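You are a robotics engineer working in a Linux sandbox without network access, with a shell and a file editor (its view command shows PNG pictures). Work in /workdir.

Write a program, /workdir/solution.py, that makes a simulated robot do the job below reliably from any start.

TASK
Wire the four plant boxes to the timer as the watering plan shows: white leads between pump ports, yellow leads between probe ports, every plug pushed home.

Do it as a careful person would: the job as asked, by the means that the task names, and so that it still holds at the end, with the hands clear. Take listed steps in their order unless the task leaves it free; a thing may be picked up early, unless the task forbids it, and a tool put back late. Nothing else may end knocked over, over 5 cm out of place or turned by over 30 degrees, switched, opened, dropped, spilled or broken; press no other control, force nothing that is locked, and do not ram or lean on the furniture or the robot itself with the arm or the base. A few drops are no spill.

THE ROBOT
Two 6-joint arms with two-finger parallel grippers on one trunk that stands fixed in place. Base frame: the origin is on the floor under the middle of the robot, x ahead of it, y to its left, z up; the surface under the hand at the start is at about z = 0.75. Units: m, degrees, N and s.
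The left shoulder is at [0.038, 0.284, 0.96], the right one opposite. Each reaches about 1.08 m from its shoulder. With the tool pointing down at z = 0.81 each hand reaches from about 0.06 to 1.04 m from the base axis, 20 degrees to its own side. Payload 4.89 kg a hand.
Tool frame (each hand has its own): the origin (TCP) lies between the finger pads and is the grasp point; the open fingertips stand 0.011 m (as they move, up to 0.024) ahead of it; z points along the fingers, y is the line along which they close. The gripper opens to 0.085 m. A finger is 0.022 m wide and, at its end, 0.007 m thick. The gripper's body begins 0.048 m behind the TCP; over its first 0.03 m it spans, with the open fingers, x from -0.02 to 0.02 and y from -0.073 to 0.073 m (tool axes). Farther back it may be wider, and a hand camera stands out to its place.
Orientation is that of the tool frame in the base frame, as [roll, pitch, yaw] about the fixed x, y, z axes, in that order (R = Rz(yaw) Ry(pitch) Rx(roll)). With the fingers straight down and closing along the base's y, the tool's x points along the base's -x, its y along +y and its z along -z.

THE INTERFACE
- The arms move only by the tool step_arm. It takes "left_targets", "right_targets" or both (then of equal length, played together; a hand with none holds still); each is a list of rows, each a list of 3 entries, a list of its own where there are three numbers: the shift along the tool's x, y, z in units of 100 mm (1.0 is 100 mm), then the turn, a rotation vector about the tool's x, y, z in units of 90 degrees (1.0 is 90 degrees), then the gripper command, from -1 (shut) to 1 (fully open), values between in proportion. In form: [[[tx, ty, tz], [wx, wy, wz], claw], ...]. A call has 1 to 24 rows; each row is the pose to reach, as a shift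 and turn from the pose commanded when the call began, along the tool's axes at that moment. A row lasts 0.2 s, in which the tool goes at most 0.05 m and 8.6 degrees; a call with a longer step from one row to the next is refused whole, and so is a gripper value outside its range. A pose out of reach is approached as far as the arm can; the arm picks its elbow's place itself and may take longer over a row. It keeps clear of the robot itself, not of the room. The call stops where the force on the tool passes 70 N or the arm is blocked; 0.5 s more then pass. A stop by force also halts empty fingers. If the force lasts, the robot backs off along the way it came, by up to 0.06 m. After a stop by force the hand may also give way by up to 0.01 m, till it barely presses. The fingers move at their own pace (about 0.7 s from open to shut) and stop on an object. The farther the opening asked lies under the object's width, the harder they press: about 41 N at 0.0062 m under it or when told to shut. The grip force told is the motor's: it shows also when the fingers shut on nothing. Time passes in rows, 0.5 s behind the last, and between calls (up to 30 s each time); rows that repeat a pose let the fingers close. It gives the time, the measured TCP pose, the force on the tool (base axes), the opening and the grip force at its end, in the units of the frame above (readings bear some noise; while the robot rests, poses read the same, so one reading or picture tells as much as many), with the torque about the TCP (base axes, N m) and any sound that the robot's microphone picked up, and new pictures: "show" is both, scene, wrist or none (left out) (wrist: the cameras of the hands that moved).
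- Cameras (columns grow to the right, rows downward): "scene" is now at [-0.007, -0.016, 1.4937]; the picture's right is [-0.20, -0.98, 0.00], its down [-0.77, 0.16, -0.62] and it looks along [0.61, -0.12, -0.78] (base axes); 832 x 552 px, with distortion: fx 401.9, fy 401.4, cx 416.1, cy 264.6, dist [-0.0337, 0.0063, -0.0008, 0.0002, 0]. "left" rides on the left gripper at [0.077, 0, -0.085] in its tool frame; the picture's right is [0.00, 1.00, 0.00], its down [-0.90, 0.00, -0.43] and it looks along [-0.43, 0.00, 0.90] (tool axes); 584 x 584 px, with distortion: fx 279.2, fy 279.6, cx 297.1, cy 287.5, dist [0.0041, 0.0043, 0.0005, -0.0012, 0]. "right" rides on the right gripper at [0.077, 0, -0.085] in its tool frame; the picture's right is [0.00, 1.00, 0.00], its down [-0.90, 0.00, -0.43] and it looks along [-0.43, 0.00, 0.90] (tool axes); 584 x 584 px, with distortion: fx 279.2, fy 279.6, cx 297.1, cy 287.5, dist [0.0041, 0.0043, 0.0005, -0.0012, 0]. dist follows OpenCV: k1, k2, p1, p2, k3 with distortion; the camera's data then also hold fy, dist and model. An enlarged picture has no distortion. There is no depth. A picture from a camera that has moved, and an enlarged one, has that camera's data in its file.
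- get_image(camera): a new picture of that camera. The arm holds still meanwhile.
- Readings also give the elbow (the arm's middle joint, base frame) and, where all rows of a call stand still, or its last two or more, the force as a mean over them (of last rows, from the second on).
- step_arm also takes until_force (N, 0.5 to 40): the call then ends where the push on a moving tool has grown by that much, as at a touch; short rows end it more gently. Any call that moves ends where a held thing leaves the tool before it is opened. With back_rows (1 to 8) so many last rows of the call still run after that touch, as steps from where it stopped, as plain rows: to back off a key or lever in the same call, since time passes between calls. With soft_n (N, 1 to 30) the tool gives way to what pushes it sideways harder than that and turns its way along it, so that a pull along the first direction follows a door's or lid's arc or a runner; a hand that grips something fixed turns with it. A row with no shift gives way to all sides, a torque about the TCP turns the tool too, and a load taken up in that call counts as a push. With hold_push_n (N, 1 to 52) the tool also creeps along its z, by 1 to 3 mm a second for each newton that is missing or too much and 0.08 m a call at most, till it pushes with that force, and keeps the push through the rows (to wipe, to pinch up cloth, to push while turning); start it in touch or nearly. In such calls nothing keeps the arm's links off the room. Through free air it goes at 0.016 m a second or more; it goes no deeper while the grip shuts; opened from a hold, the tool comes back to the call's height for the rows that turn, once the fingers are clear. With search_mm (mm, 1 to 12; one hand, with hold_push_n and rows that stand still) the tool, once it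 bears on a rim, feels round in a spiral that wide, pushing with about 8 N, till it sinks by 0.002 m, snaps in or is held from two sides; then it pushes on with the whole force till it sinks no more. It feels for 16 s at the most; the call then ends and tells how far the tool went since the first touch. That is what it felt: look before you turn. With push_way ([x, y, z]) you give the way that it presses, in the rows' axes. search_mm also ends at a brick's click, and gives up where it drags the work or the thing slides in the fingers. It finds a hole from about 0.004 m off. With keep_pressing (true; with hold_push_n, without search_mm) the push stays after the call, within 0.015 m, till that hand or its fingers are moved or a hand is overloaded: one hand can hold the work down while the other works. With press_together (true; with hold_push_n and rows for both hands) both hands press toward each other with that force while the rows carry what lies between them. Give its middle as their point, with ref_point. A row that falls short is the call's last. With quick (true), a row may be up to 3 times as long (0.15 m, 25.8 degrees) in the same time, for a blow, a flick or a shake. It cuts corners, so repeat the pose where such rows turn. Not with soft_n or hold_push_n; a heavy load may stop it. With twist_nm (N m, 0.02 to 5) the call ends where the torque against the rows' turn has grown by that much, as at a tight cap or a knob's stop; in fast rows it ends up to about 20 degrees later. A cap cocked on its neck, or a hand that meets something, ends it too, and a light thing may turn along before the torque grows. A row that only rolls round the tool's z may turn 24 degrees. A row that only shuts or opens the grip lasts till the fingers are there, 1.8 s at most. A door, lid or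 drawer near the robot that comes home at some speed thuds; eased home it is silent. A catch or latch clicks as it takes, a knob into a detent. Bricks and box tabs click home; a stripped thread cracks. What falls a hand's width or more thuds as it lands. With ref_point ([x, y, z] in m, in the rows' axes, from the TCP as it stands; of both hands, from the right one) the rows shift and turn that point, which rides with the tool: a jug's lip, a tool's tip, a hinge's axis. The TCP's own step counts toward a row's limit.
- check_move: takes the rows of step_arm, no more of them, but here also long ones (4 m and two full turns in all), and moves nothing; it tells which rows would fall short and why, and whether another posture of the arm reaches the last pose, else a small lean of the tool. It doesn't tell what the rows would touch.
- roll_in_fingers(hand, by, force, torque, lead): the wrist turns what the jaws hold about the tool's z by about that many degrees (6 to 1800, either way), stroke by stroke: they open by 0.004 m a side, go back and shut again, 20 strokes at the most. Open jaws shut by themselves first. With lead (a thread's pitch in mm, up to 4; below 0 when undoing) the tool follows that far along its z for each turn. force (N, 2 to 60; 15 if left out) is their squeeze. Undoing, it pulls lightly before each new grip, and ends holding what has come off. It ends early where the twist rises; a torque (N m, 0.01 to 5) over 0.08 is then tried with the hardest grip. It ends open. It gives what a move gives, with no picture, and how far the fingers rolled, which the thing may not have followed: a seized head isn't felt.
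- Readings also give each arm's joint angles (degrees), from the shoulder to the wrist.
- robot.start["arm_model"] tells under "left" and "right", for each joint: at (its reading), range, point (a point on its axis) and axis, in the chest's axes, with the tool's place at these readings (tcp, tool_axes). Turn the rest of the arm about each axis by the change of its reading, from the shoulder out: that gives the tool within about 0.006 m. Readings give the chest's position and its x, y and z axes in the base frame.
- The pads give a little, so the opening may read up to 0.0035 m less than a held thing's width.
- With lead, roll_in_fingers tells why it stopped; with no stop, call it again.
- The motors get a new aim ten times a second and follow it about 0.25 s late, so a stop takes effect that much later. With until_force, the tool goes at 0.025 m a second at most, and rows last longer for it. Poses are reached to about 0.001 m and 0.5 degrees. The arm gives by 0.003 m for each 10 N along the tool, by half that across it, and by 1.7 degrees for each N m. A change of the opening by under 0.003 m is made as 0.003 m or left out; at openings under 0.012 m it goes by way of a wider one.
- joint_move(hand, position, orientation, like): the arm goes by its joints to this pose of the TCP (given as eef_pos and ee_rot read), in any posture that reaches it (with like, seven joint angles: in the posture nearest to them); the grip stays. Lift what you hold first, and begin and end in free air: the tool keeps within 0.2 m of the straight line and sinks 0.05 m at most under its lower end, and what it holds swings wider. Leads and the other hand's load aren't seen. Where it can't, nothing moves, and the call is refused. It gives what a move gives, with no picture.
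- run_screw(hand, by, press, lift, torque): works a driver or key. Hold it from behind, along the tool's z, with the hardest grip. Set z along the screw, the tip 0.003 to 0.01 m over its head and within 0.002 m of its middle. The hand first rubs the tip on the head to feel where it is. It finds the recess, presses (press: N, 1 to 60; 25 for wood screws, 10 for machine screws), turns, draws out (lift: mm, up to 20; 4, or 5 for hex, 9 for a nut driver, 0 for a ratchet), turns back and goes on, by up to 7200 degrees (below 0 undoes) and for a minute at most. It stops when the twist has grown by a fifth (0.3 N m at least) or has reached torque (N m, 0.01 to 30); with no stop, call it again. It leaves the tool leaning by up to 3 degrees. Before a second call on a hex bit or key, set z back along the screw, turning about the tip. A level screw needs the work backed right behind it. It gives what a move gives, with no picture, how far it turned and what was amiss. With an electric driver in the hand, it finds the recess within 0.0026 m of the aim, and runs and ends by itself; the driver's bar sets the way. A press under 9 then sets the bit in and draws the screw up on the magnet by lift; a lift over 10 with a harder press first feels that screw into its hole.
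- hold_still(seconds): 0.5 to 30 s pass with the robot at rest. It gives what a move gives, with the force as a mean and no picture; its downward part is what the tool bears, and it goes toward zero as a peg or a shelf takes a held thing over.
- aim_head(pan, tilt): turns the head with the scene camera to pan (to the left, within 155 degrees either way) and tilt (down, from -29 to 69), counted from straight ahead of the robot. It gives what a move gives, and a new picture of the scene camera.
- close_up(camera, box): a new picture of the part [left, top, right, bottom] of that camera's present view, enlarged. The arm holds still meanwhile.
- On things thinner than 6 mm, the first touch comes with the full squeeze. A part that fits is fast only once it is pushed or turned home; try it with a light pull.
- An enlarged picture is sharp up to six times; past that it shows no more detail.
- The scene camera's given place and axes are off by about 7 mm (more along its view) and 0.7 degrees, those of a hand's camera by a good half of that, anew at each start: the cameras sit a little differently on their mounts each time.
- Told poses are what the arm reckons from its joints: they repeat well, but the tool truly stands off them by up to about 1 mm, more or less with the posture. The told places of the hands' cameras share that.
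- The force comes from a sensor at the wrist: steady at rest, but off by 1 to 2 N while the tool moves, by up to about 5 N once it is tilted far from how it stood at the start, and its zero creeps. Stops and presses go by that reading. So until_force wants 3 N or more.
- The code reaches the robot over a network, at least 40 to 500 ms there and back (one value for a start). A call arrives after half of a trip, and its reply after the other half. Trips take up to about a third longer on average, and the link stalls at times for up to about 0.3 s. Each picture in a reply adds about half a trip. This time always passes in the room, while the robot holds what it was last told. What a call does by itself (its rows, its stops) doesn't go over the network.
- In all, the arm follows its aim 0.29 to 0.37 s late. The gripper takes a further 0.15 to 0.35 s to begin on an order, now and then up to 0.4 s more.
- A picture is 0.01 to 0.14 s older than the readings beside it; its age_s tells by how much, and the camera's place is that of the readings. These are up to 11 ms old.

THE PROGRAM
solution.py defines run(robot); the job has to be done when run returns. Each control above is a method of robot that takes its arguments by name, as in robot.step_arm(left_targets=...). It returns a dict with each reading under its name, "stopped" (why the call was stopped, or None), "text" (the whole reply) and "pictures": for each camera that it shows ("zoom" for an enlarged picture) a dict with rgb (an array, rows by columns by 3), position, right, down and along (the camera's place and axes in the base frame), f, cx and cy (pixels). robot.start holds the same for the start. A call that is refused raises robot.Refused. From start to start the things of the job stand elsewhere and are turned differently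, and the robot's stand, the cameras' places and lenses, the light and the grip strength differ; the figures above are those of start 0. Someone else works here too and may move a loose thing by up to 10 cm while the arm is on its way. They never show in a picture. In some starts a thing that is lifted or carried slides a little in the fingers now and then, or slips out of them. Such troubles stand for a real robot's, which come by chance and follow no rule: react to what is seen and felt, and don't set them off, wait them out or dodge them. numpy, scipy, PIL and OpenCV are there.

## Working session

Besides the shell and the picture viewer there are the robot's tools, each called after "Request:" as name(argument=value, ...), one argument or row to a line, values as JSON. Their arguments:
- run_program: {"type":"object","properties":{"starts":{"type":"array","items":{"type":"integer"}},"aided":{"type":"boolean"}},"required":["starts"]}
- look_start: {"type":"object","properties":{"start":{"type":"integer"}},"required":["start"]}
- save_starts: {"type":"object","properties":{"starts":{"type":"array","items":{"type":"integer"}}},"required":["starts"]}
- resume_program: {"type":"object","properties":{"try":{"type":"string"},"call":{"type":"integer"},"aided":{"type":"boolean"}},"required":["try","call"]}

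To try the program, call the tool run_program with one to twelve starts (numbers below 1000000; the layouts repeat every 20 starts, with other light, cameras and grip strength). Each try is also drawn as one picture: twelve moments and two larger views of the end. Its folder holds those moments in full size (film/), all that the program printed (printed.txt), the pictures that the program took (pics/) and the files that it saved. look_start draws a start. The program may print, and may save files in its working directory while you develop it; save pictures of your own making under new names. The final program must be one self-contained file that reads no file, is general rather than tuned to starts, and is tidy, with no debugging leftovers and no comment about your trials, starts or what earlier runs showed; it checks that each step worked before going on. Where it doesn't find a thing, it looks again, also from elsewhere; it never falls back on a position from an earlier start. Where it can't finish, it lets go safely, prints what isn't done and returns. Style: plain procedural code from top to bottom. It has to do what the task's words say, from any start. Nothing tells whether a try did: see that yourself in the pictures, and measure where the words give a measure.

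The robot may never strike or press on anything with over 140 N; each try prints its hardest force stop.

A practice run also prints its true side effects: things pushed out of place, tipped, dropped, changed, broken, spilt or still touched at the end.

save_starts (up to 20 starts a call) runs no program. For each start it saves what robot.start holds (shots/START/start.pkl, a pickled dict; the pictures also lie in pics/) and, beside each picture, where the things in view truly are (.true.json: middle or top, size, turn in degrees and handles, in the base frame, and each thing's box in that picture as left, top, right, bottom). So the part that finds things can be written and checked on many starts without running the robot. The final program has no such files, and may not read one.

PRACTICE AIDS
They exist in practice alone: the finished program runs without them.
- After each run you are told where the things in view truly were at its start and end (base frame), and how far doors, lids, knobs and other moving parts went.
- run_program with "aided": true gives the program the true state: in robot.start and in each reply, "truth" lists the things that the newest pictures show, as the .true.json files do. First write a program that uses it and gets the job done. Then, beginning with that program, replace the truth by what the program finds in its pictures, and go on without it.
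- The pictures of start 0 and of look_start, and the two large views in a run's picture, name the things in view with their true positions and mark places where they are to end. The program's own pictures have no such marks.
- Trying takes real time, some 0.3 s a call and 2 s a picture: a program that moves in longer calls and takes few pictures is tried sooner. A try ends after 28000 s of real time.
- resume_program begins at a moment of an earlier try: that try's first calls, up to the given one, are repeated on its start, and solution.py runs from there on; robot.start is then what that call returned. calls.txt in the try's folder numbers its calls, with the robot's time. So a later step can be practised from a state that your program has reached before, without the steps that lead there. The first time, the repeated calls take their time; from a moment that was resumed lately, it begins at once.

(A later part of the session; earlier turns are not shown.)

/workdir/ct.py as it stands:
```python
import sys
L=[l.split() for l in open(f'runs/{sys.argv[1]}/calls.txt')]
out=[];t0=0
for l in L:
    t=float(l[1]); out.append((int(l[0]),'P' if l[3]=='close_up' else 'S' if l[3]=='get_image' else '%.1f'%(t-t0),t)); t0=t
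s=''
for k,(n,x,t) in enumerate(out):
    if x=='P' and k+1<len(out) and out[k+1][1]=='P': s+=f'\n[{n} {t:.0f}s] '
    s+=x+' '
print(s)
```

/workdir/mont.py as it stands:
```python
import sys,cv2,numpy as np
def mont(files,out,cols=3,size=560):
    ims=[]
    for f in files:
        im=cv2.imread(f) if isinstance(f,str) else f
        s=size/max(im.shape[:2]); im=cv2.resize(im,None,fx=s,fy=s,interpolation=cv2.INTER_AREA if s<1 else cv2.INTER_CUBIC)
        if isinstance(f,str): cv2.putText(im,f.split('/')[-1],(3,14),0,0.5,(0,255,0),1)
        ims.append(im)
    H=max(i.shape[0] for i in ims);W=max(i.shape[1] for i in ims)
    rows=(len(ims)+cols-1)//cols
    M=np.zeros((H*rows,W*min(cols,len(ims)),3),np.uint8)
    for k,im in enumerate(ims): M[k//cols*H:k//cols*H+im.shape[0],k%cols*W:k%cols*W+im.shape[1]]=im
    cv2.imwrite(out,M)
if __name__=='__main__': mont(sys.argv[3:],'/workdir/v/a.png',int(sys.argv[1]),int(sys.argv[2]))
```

View /workdir/v/strip037.png

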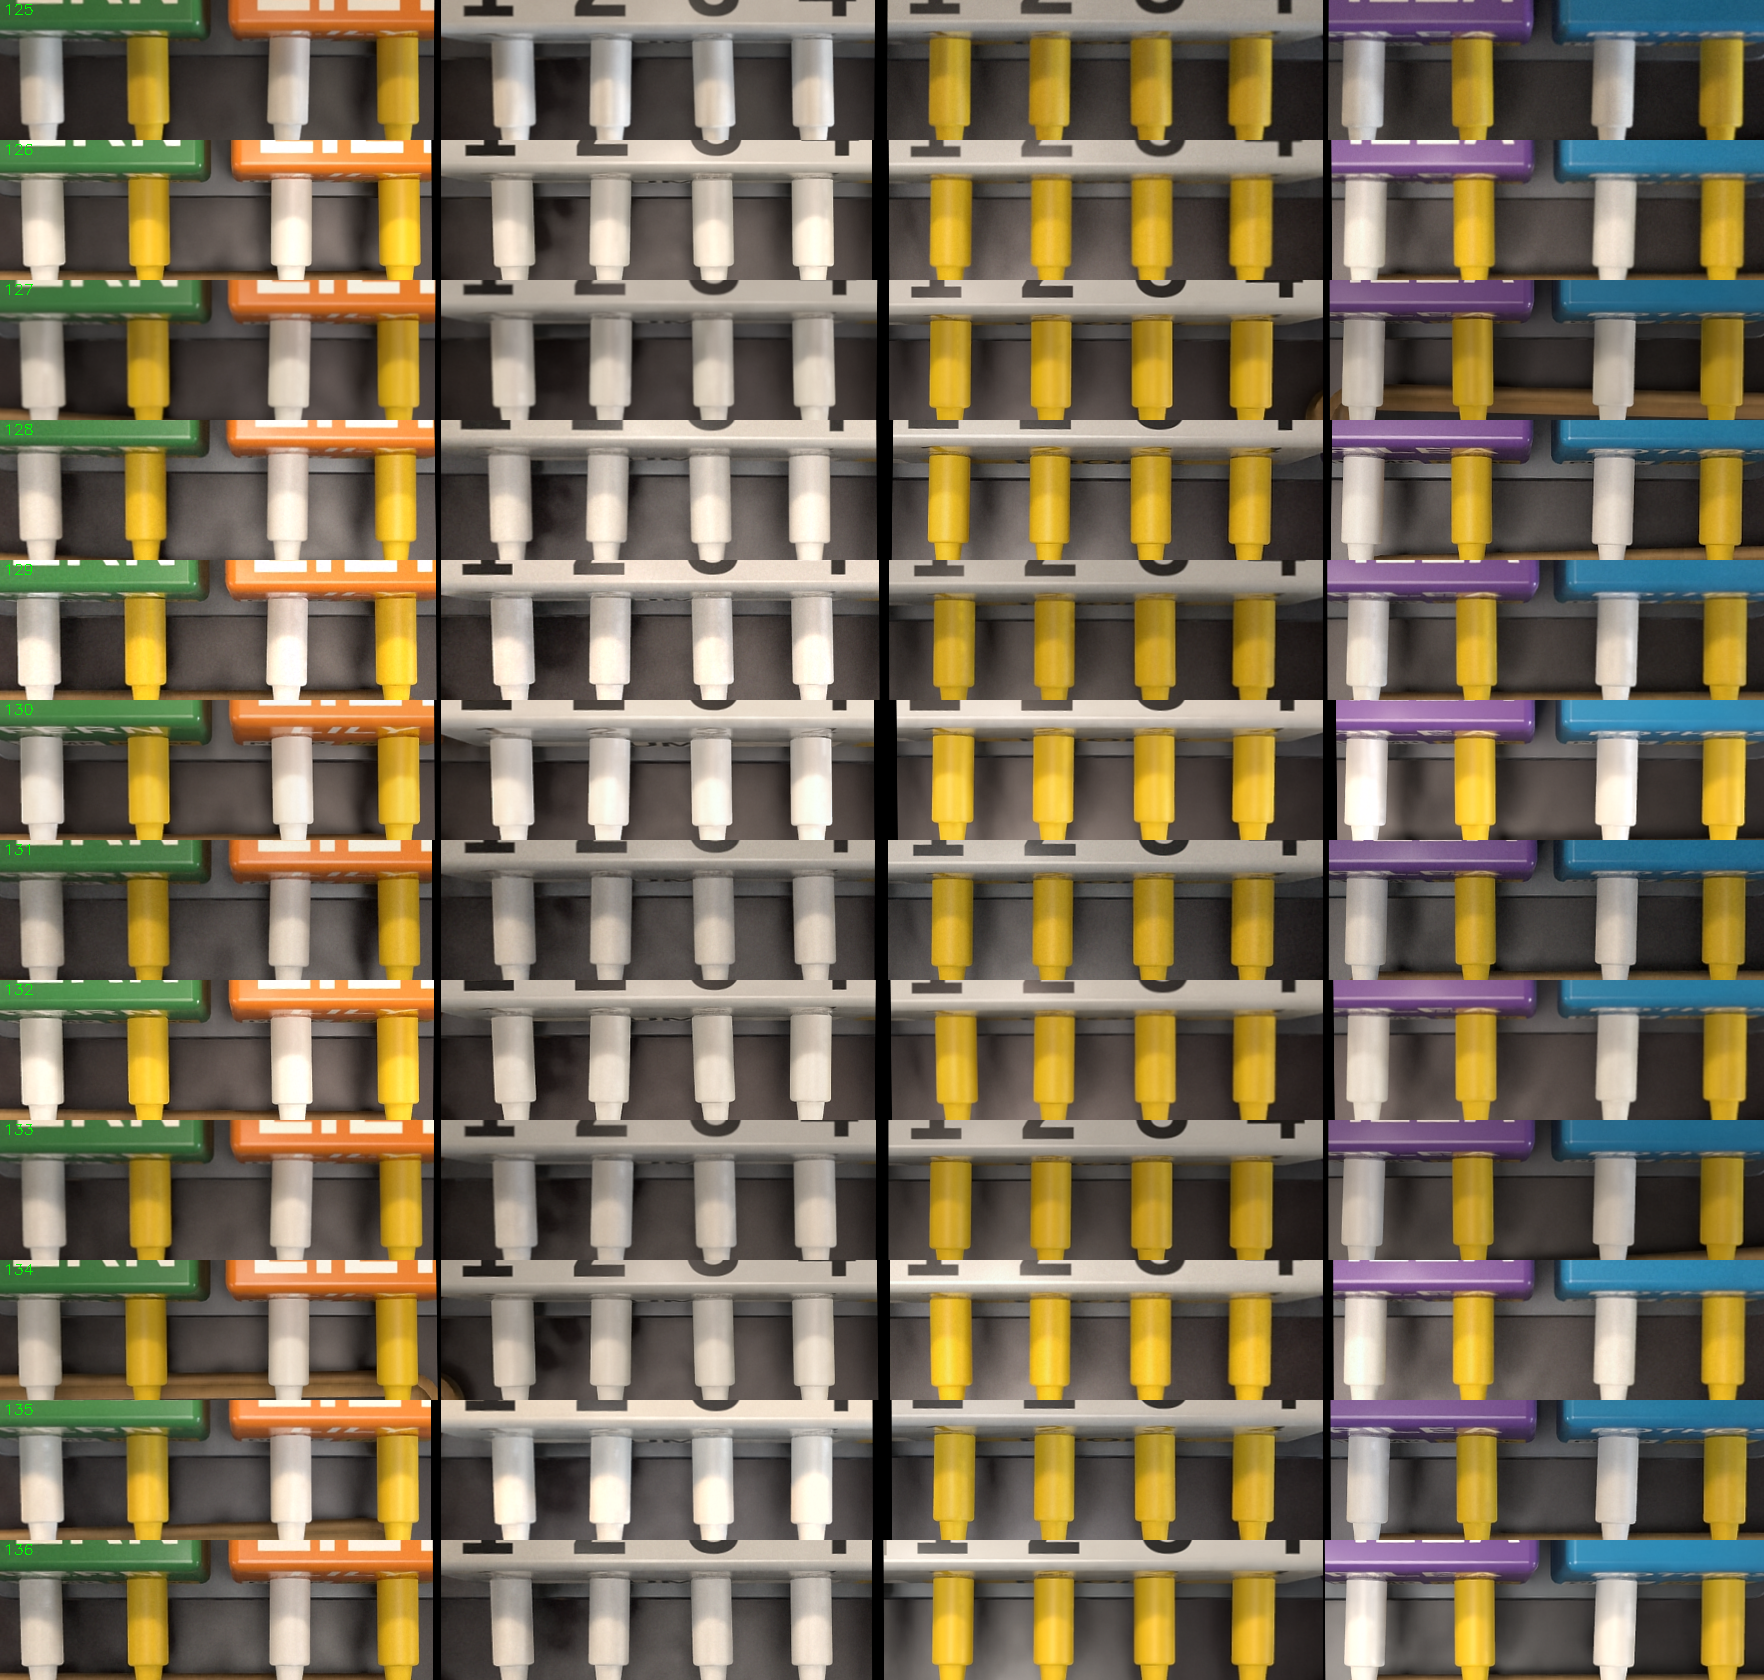

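View /workdir/v/lily037.png

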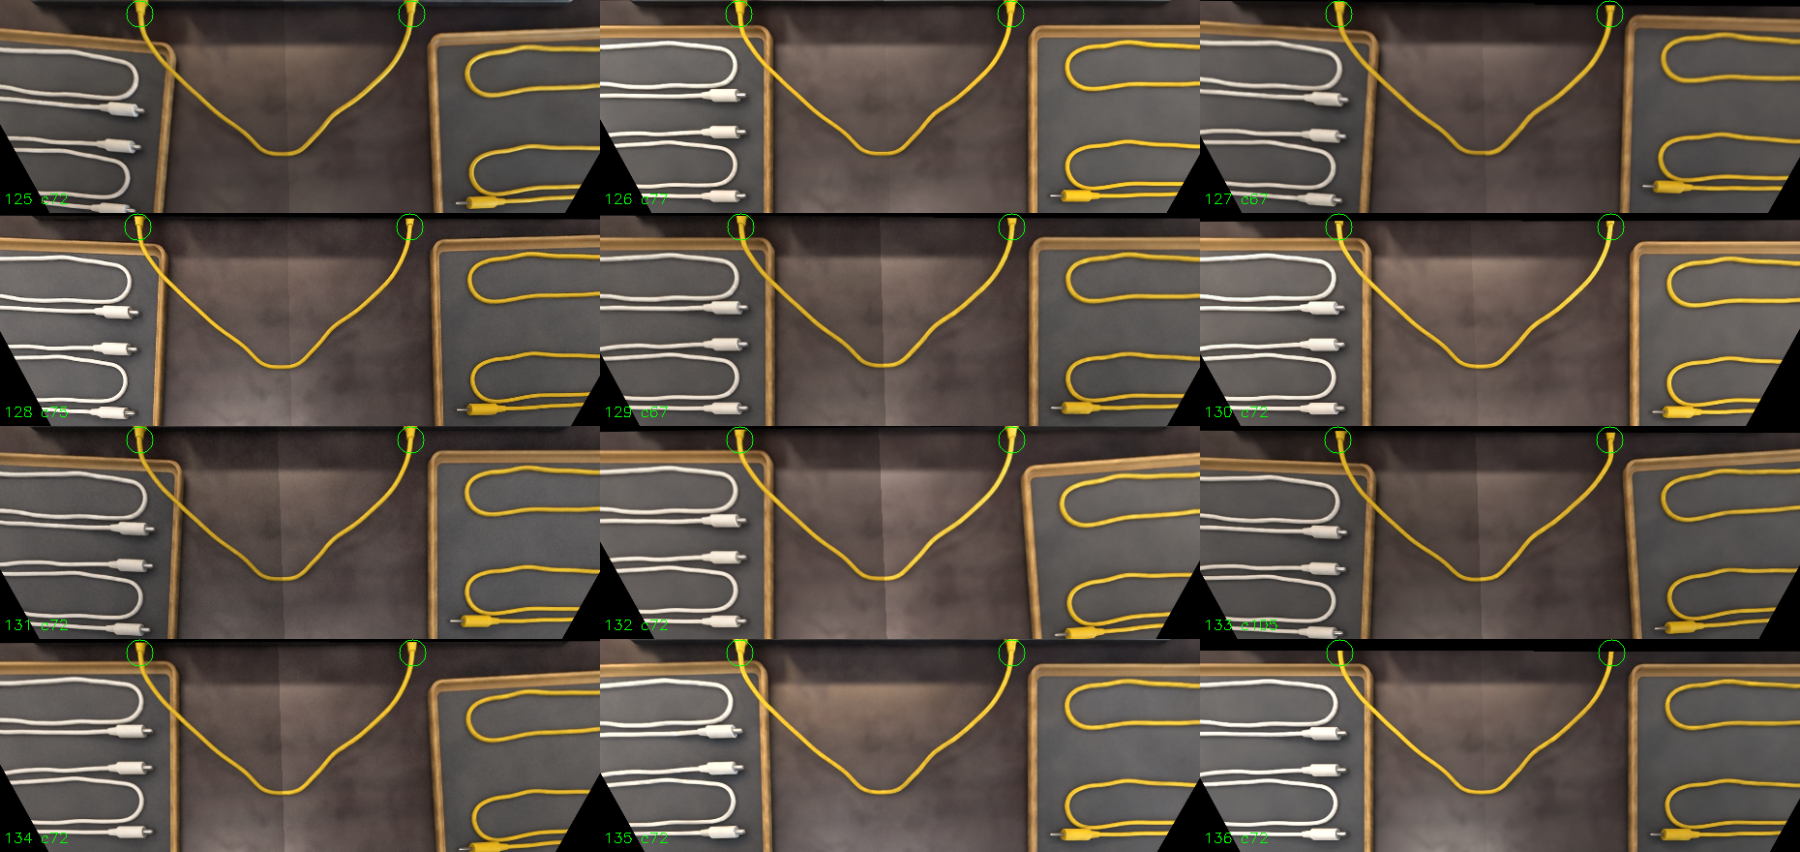

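```bash
cd /workdir && python3 ct.py 037_start133 | tail -n +8; echo; python3 ct.py 037_start132 | tail -n +8; cat pv.py
```

```text
[23 34s] P P 3.9 P 2.3 P 1.9 2.8 P 2.7 2.7 1.8 22.0 9.3 20.0 5.6 18.2 2.2 9.4 4.9 1.7 22.4 1.5 S 3.5 P 3.4 P 3.5 
[52 183s] P P 2.7 
[55 187s] P P 2.8 
[58 191s] P P 3.8 P 2.4 P 1.7 3.1 P 3.0 1.6 21.1 19.9 5.6 6.6 4.8 3.5 1.9 2.0 2.0 2.1 2.3 2.0 9.0 4.0 
[83 295s] P P 5.1 P 2.2 P 1.7 3.0 P 3.0 1.8 10.5 5.7 5.8 2.0 2.1 1.6 9.1 3.5 
[102 355s] P P 5.4 
[105 361s] P P 4.2 P 2.3 P 1.8 2.8 P 2.5 2.7 1.9 25.4 6.0 20.1 5.9 10.8 2.1 2.1 1.6 9.0 1.9 
[127 466s] P P 4.3 P 3.2 P 2.5 3.2 P 2.9 1.9 10.7 5.7 4.4 2.0 2.1 2.0 9.0 1.9 
[146 524s] P P 2.9 
[149 528s] P P 3.8 P 2.2 P 1.6 2.9 P 2.6 2.6 2.3 22.3 9.3 19.1 5.6 5.7 2.0 2.1 1.6 9.0 2.1 
[171 628s] P P 5.7 P 2.5 P 2.6 3.1 P 3.2 1.6 12.9 5.7 4.2 4.3 3.8 1.9 2.1 2.0 2.0 1.5 2.0 9.0 4.9 
[195 705s] P P 4.5 
[198 710s] P P 4.7 P 3.1 P 1.8 2.9 P 2.7 2.7 1.6 24.0 7.6 19.2 5.8 5.0 2.1 2.0 1.7 9.2 3.0 
[220 812s] P P 4.9 P 2.3 P 1.7 3.1 P 3.0 1.8 12.9 5.8 9.0 4.1 3.7 1.8 2.0 2.1 2.1 1.4 2.1 9.0 3.4 
[244 890s] P P 4.1 P 2.2 P 1.7 2.9 P 2.7 2.9 1.9 13.4 5.8 4.9 2.1 2.0 1.7 9.0 1.6 
[264 951s] P P 4.3 P 2.3 P 1.8 2.8 P 3.0 1.9 17.8 5.8 5.0 2.1 2.0 1.7 9.0 3.9 
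[283 1017s] P P 4.3 P 3.0 P 2.6 2.9 P 2.6 2.7 1.9 13.6 5.6 4.7 2.1 2.0 1.5 9.0 1.7 
[303 1080s] P P 4.2 P 3.1 P 1.8 3.7 P 3.1 1.9 18.1 5.6 5.5 2.0 2.0 2.0 9.1 3.8 
[322 1148s] P P 3.9 P 2.2 P 1.7 2.8 P 3.2 1.8 9.9 5.8 9.7 5.2 3.6 1.9 2.1 2.0 2.0 1.5 2.1 9.0 4.8 
[346 1225s] P P 3.7 P 2.2 P 1.8 2.9 P 3.0 1.7 16.3 5.8 11.6 2.3 2.1 2.0 9.1 3.6 
[365 1296s] P P 4.7 P 2.3 P 1.7 2.9 P 3.0 2.0 9.9 5.6 5.0 5.1 3.6 1.8 2.1 2.0 2.1 2.3 2.1 9.0 5.0 
[389 1370s] P P 3.8 P 2.5 P 2.5 3.8 P 3.3 1.8 16.4 5.6 6.2 4.4 3.7 1.8 2.1 2.0 2.1 2.3 2.2 9.1 5.4 P 2.4 P 3.9 P 2.5 P 3.8 

[23 28s] P P 3.5 P 1.8 P 1.2 2.7 P 2.2 2.5 1.4 21.7 8.9 19.6 5.4 5.8 1.8 1.8 1.2 8.7 1.6 
[45 120s] P P 3.9 P 1.9 P 1.3 2.8 P 2.6 1.4 10.6 5.3 12.9 3.9 3.5 1.6 1.8 1.8 1.8 1.2 1.8 8.8 4.3 
[69 194s] P P 4.5 
[72 199s] P P 3.7 P 1.8 P 1.3 2.6 P 2.2 2.4 1.8 25.1 5.7 19.8 5.5 11.8 1.8 1.8 1.4 8.7 2.5 
[94 300s] P P 4.2 P 1.9 P 1.2 2.9 P 2.6 1.4 10.4 5.5 4.8 1.8 1.8 1.2 8.8 1.5 
[113 350s] P P 2.6 
[116 353s] P P 3.7 P 1.8 P 1.3 2.6 P 2.2 2.4 1.6 20.5 10.5 18.6 5.4 5.8 1.8 1.8 1.4 8.8 1.9 
[138 446s] P P 4.4 P 1.9 P 1.3 2.9 P 2.7 1.4 12.5 5.4 4.0 4.9 3.5 1.6 1.8 1.8 1.8 2.1 2.0 8.7 5.5 
[162 517s] P P 4.2 
[165 521s] P P 3.5 P 1.9 P 1.3 2.6 P 2.3 2.3 1.4 18.1 11.9 18.4 5.6 9.7 1.8 1.7 1.3 8.7 3.8 
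[187 618s] P P 5.3 P 2.0 P 1.3 2.9 P 2.6 1.8 12.0 5.5 18.6 4.0 3.5 1.6 1.8 1.8 1.7 1.2 1.7 8.8 3.4 
[211 700s] P P 3.7 P 1.8 P 1.3 2.7 P 2.2 2.4 1.4 13.3 5.6 11.2 3.8 3.5 1.6 1.8 1.8 1.8 1.2 2.0 8.7 4.6 
[236 777s] P P 4.0 
[239 782s] P P 3.7 P 1.9 P 1.5 2.6 P 2.9 1.4 19.0 1.5 6.3 1.2 27.0 2.9 
[256 854s] P P 3.7 P 1.9 P 1.3 2.9 P 2.6 1.4 8.4 5.5 4.9 1.8 1.8 1.4 8.8 2.3 
[275 904s] P P 3.5 P 1.8 P 1.5 2.6 P 2.3 2.3 1.4 13.2 5.4 5.4 1.8 1.8 1.4 8.8 1.4 
[295 959s] P P 4.5 P 1.9 P 1.3 2.6 P 2.6 1.6 17.4 5.4 4.4 1.8 1.8 1.6 8.8 3.6 
[314 1019s] P P 3.7 P 1.9 P 1.3 2.6 P 2.6 1.4 9.6 5.5 18.2 5.1 3.5 1.6 1.8 1.8 1.8 1.3 1.8 8.8 5.7 
[338 1099s] P P 3.3 P 1.9 P 1.3 2.6 P 2.7 1.5 15.9 5.6 16.5 3.3 3.5 1.6 1.8 1.8 1.8 1.2 1.8 8.7 4.0 
[362 1181s] P P 3.5 P 1.9 P 1.3 2.6 P 2.6 1.4 9.5 5.4 11.2 4.3 3.5 1.6 1.8 1.8 1.7 1.5 2.2 8.8 4.6 
[386 1253s] P P 3.4 P 1.8 P 2.2 2.6 P 2.6 1.4 16.3 5.5 7.5 1.8 1.8 1.4 8.8 4.3 P 2.0 P 3.6 P 2.0 P 3.4 
# pv.py cols size run:cfrom-cto ... : zoom pictures of these calls
import sys,glob,cv2
from mont import mont
ims=[]
for a in sys.argv[3:]:
    r,c=a.split(':'); c=[int(x) for x in c.split('-')]; R='runs/'+r
    Z=sorted(glob.glob(R+'/pics/*zoom.png'),key=lambda f:int(f.split('/')[-1].split('_')[0]))
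    C=[int(l.split()[0]) for l in open(R+'/calls.txt') if 'close_up' in l]
    for z,k in zip(Z,C):
        if c[0]<=k<=c[-1]:
            im=cv2.imread(z); cv2.putText(im,f'{r[4:]} c{k}',(5,40),0,1.3,(0,255,0),2); ims.append(im)
    if len(Z)!=len(C): print('pics',len(Z),'calls',len(C))
mont(ims,'v/a.png',int(sys.argv[1]),int(sys.argv[2]))
```

```bash
cd /workdir && python3 - <<'E'
import glob,re
for d in sorted(glob.glob('runs/03[67]_*')):
    s=''.join('P' if 'close_up' in l else 'S' if 'get_image' in l else 'm' for l in open(d+'/calls.txt'))
    print(d[-3:],'picks',len(re.findall('PPmPmPmmP',s)),'head pictures',s.count('S'),end=' | ')
E
python3 ovs.py 037_start133 23 52 55 58
```

```text
113 picks 16 head pictures 1 | 114 picks 16 head pictures 1 | 115 picks 16 head pictures 1 | 116 picks 16 head pictures 1 | 117 picks 16 head pictures 1 | 118 picks 16 head pictures 1 | 119 picks 16 head pictures 1 | 120 picks 16 head pictures 1 | 121 picks 16 head pictures 1 | 122 picks 16 head pictures 1 | 123 picks 16 head pictures 1 | 124 picks 16 head pictures 1 | 125 picks 16 head pictures 1 | 126 picks 16 head pictures 1 | 127 picks 16 head pictures 1 | 128 picks 16 head pictures 1 | 129 picks 16 head pictures 1 | 130 picks 16 head pictures 1 | 131 picks 16 head pictures 1 | 132 picks 17 head pictures 1 | 133 picks 17 head pictures 2 | 134 picks 16 head pictures 1 | 135 picks 16 head pictures 1 | 136 picks 16 head pictures 1 | 
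```

View /workdir/v/a.png

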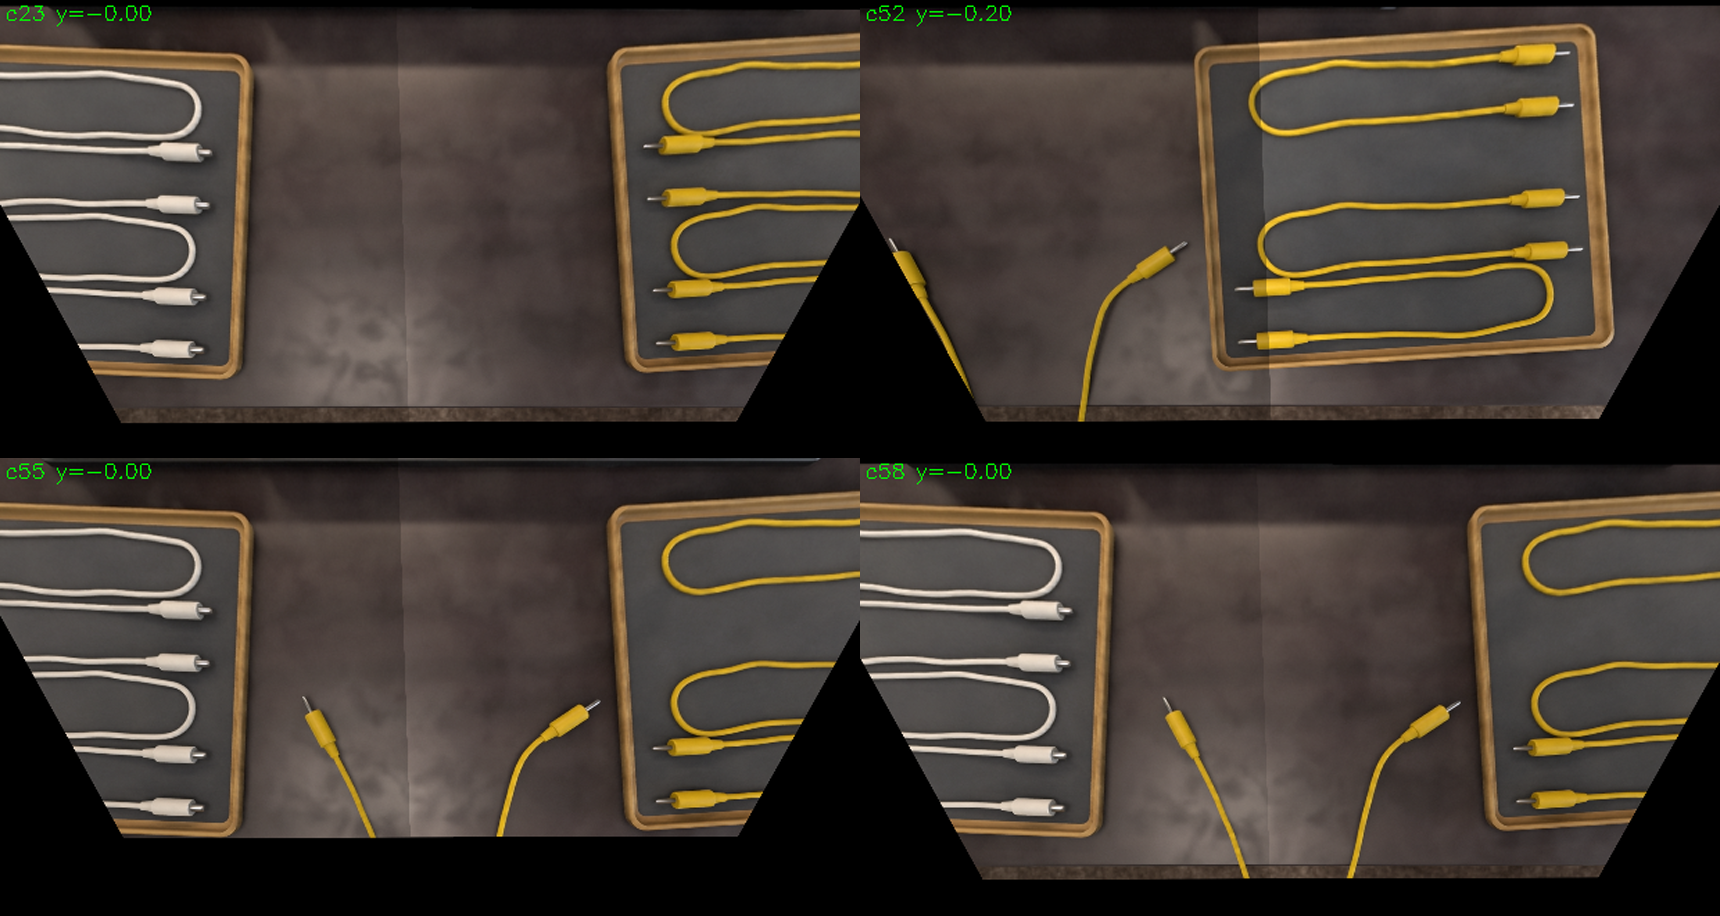

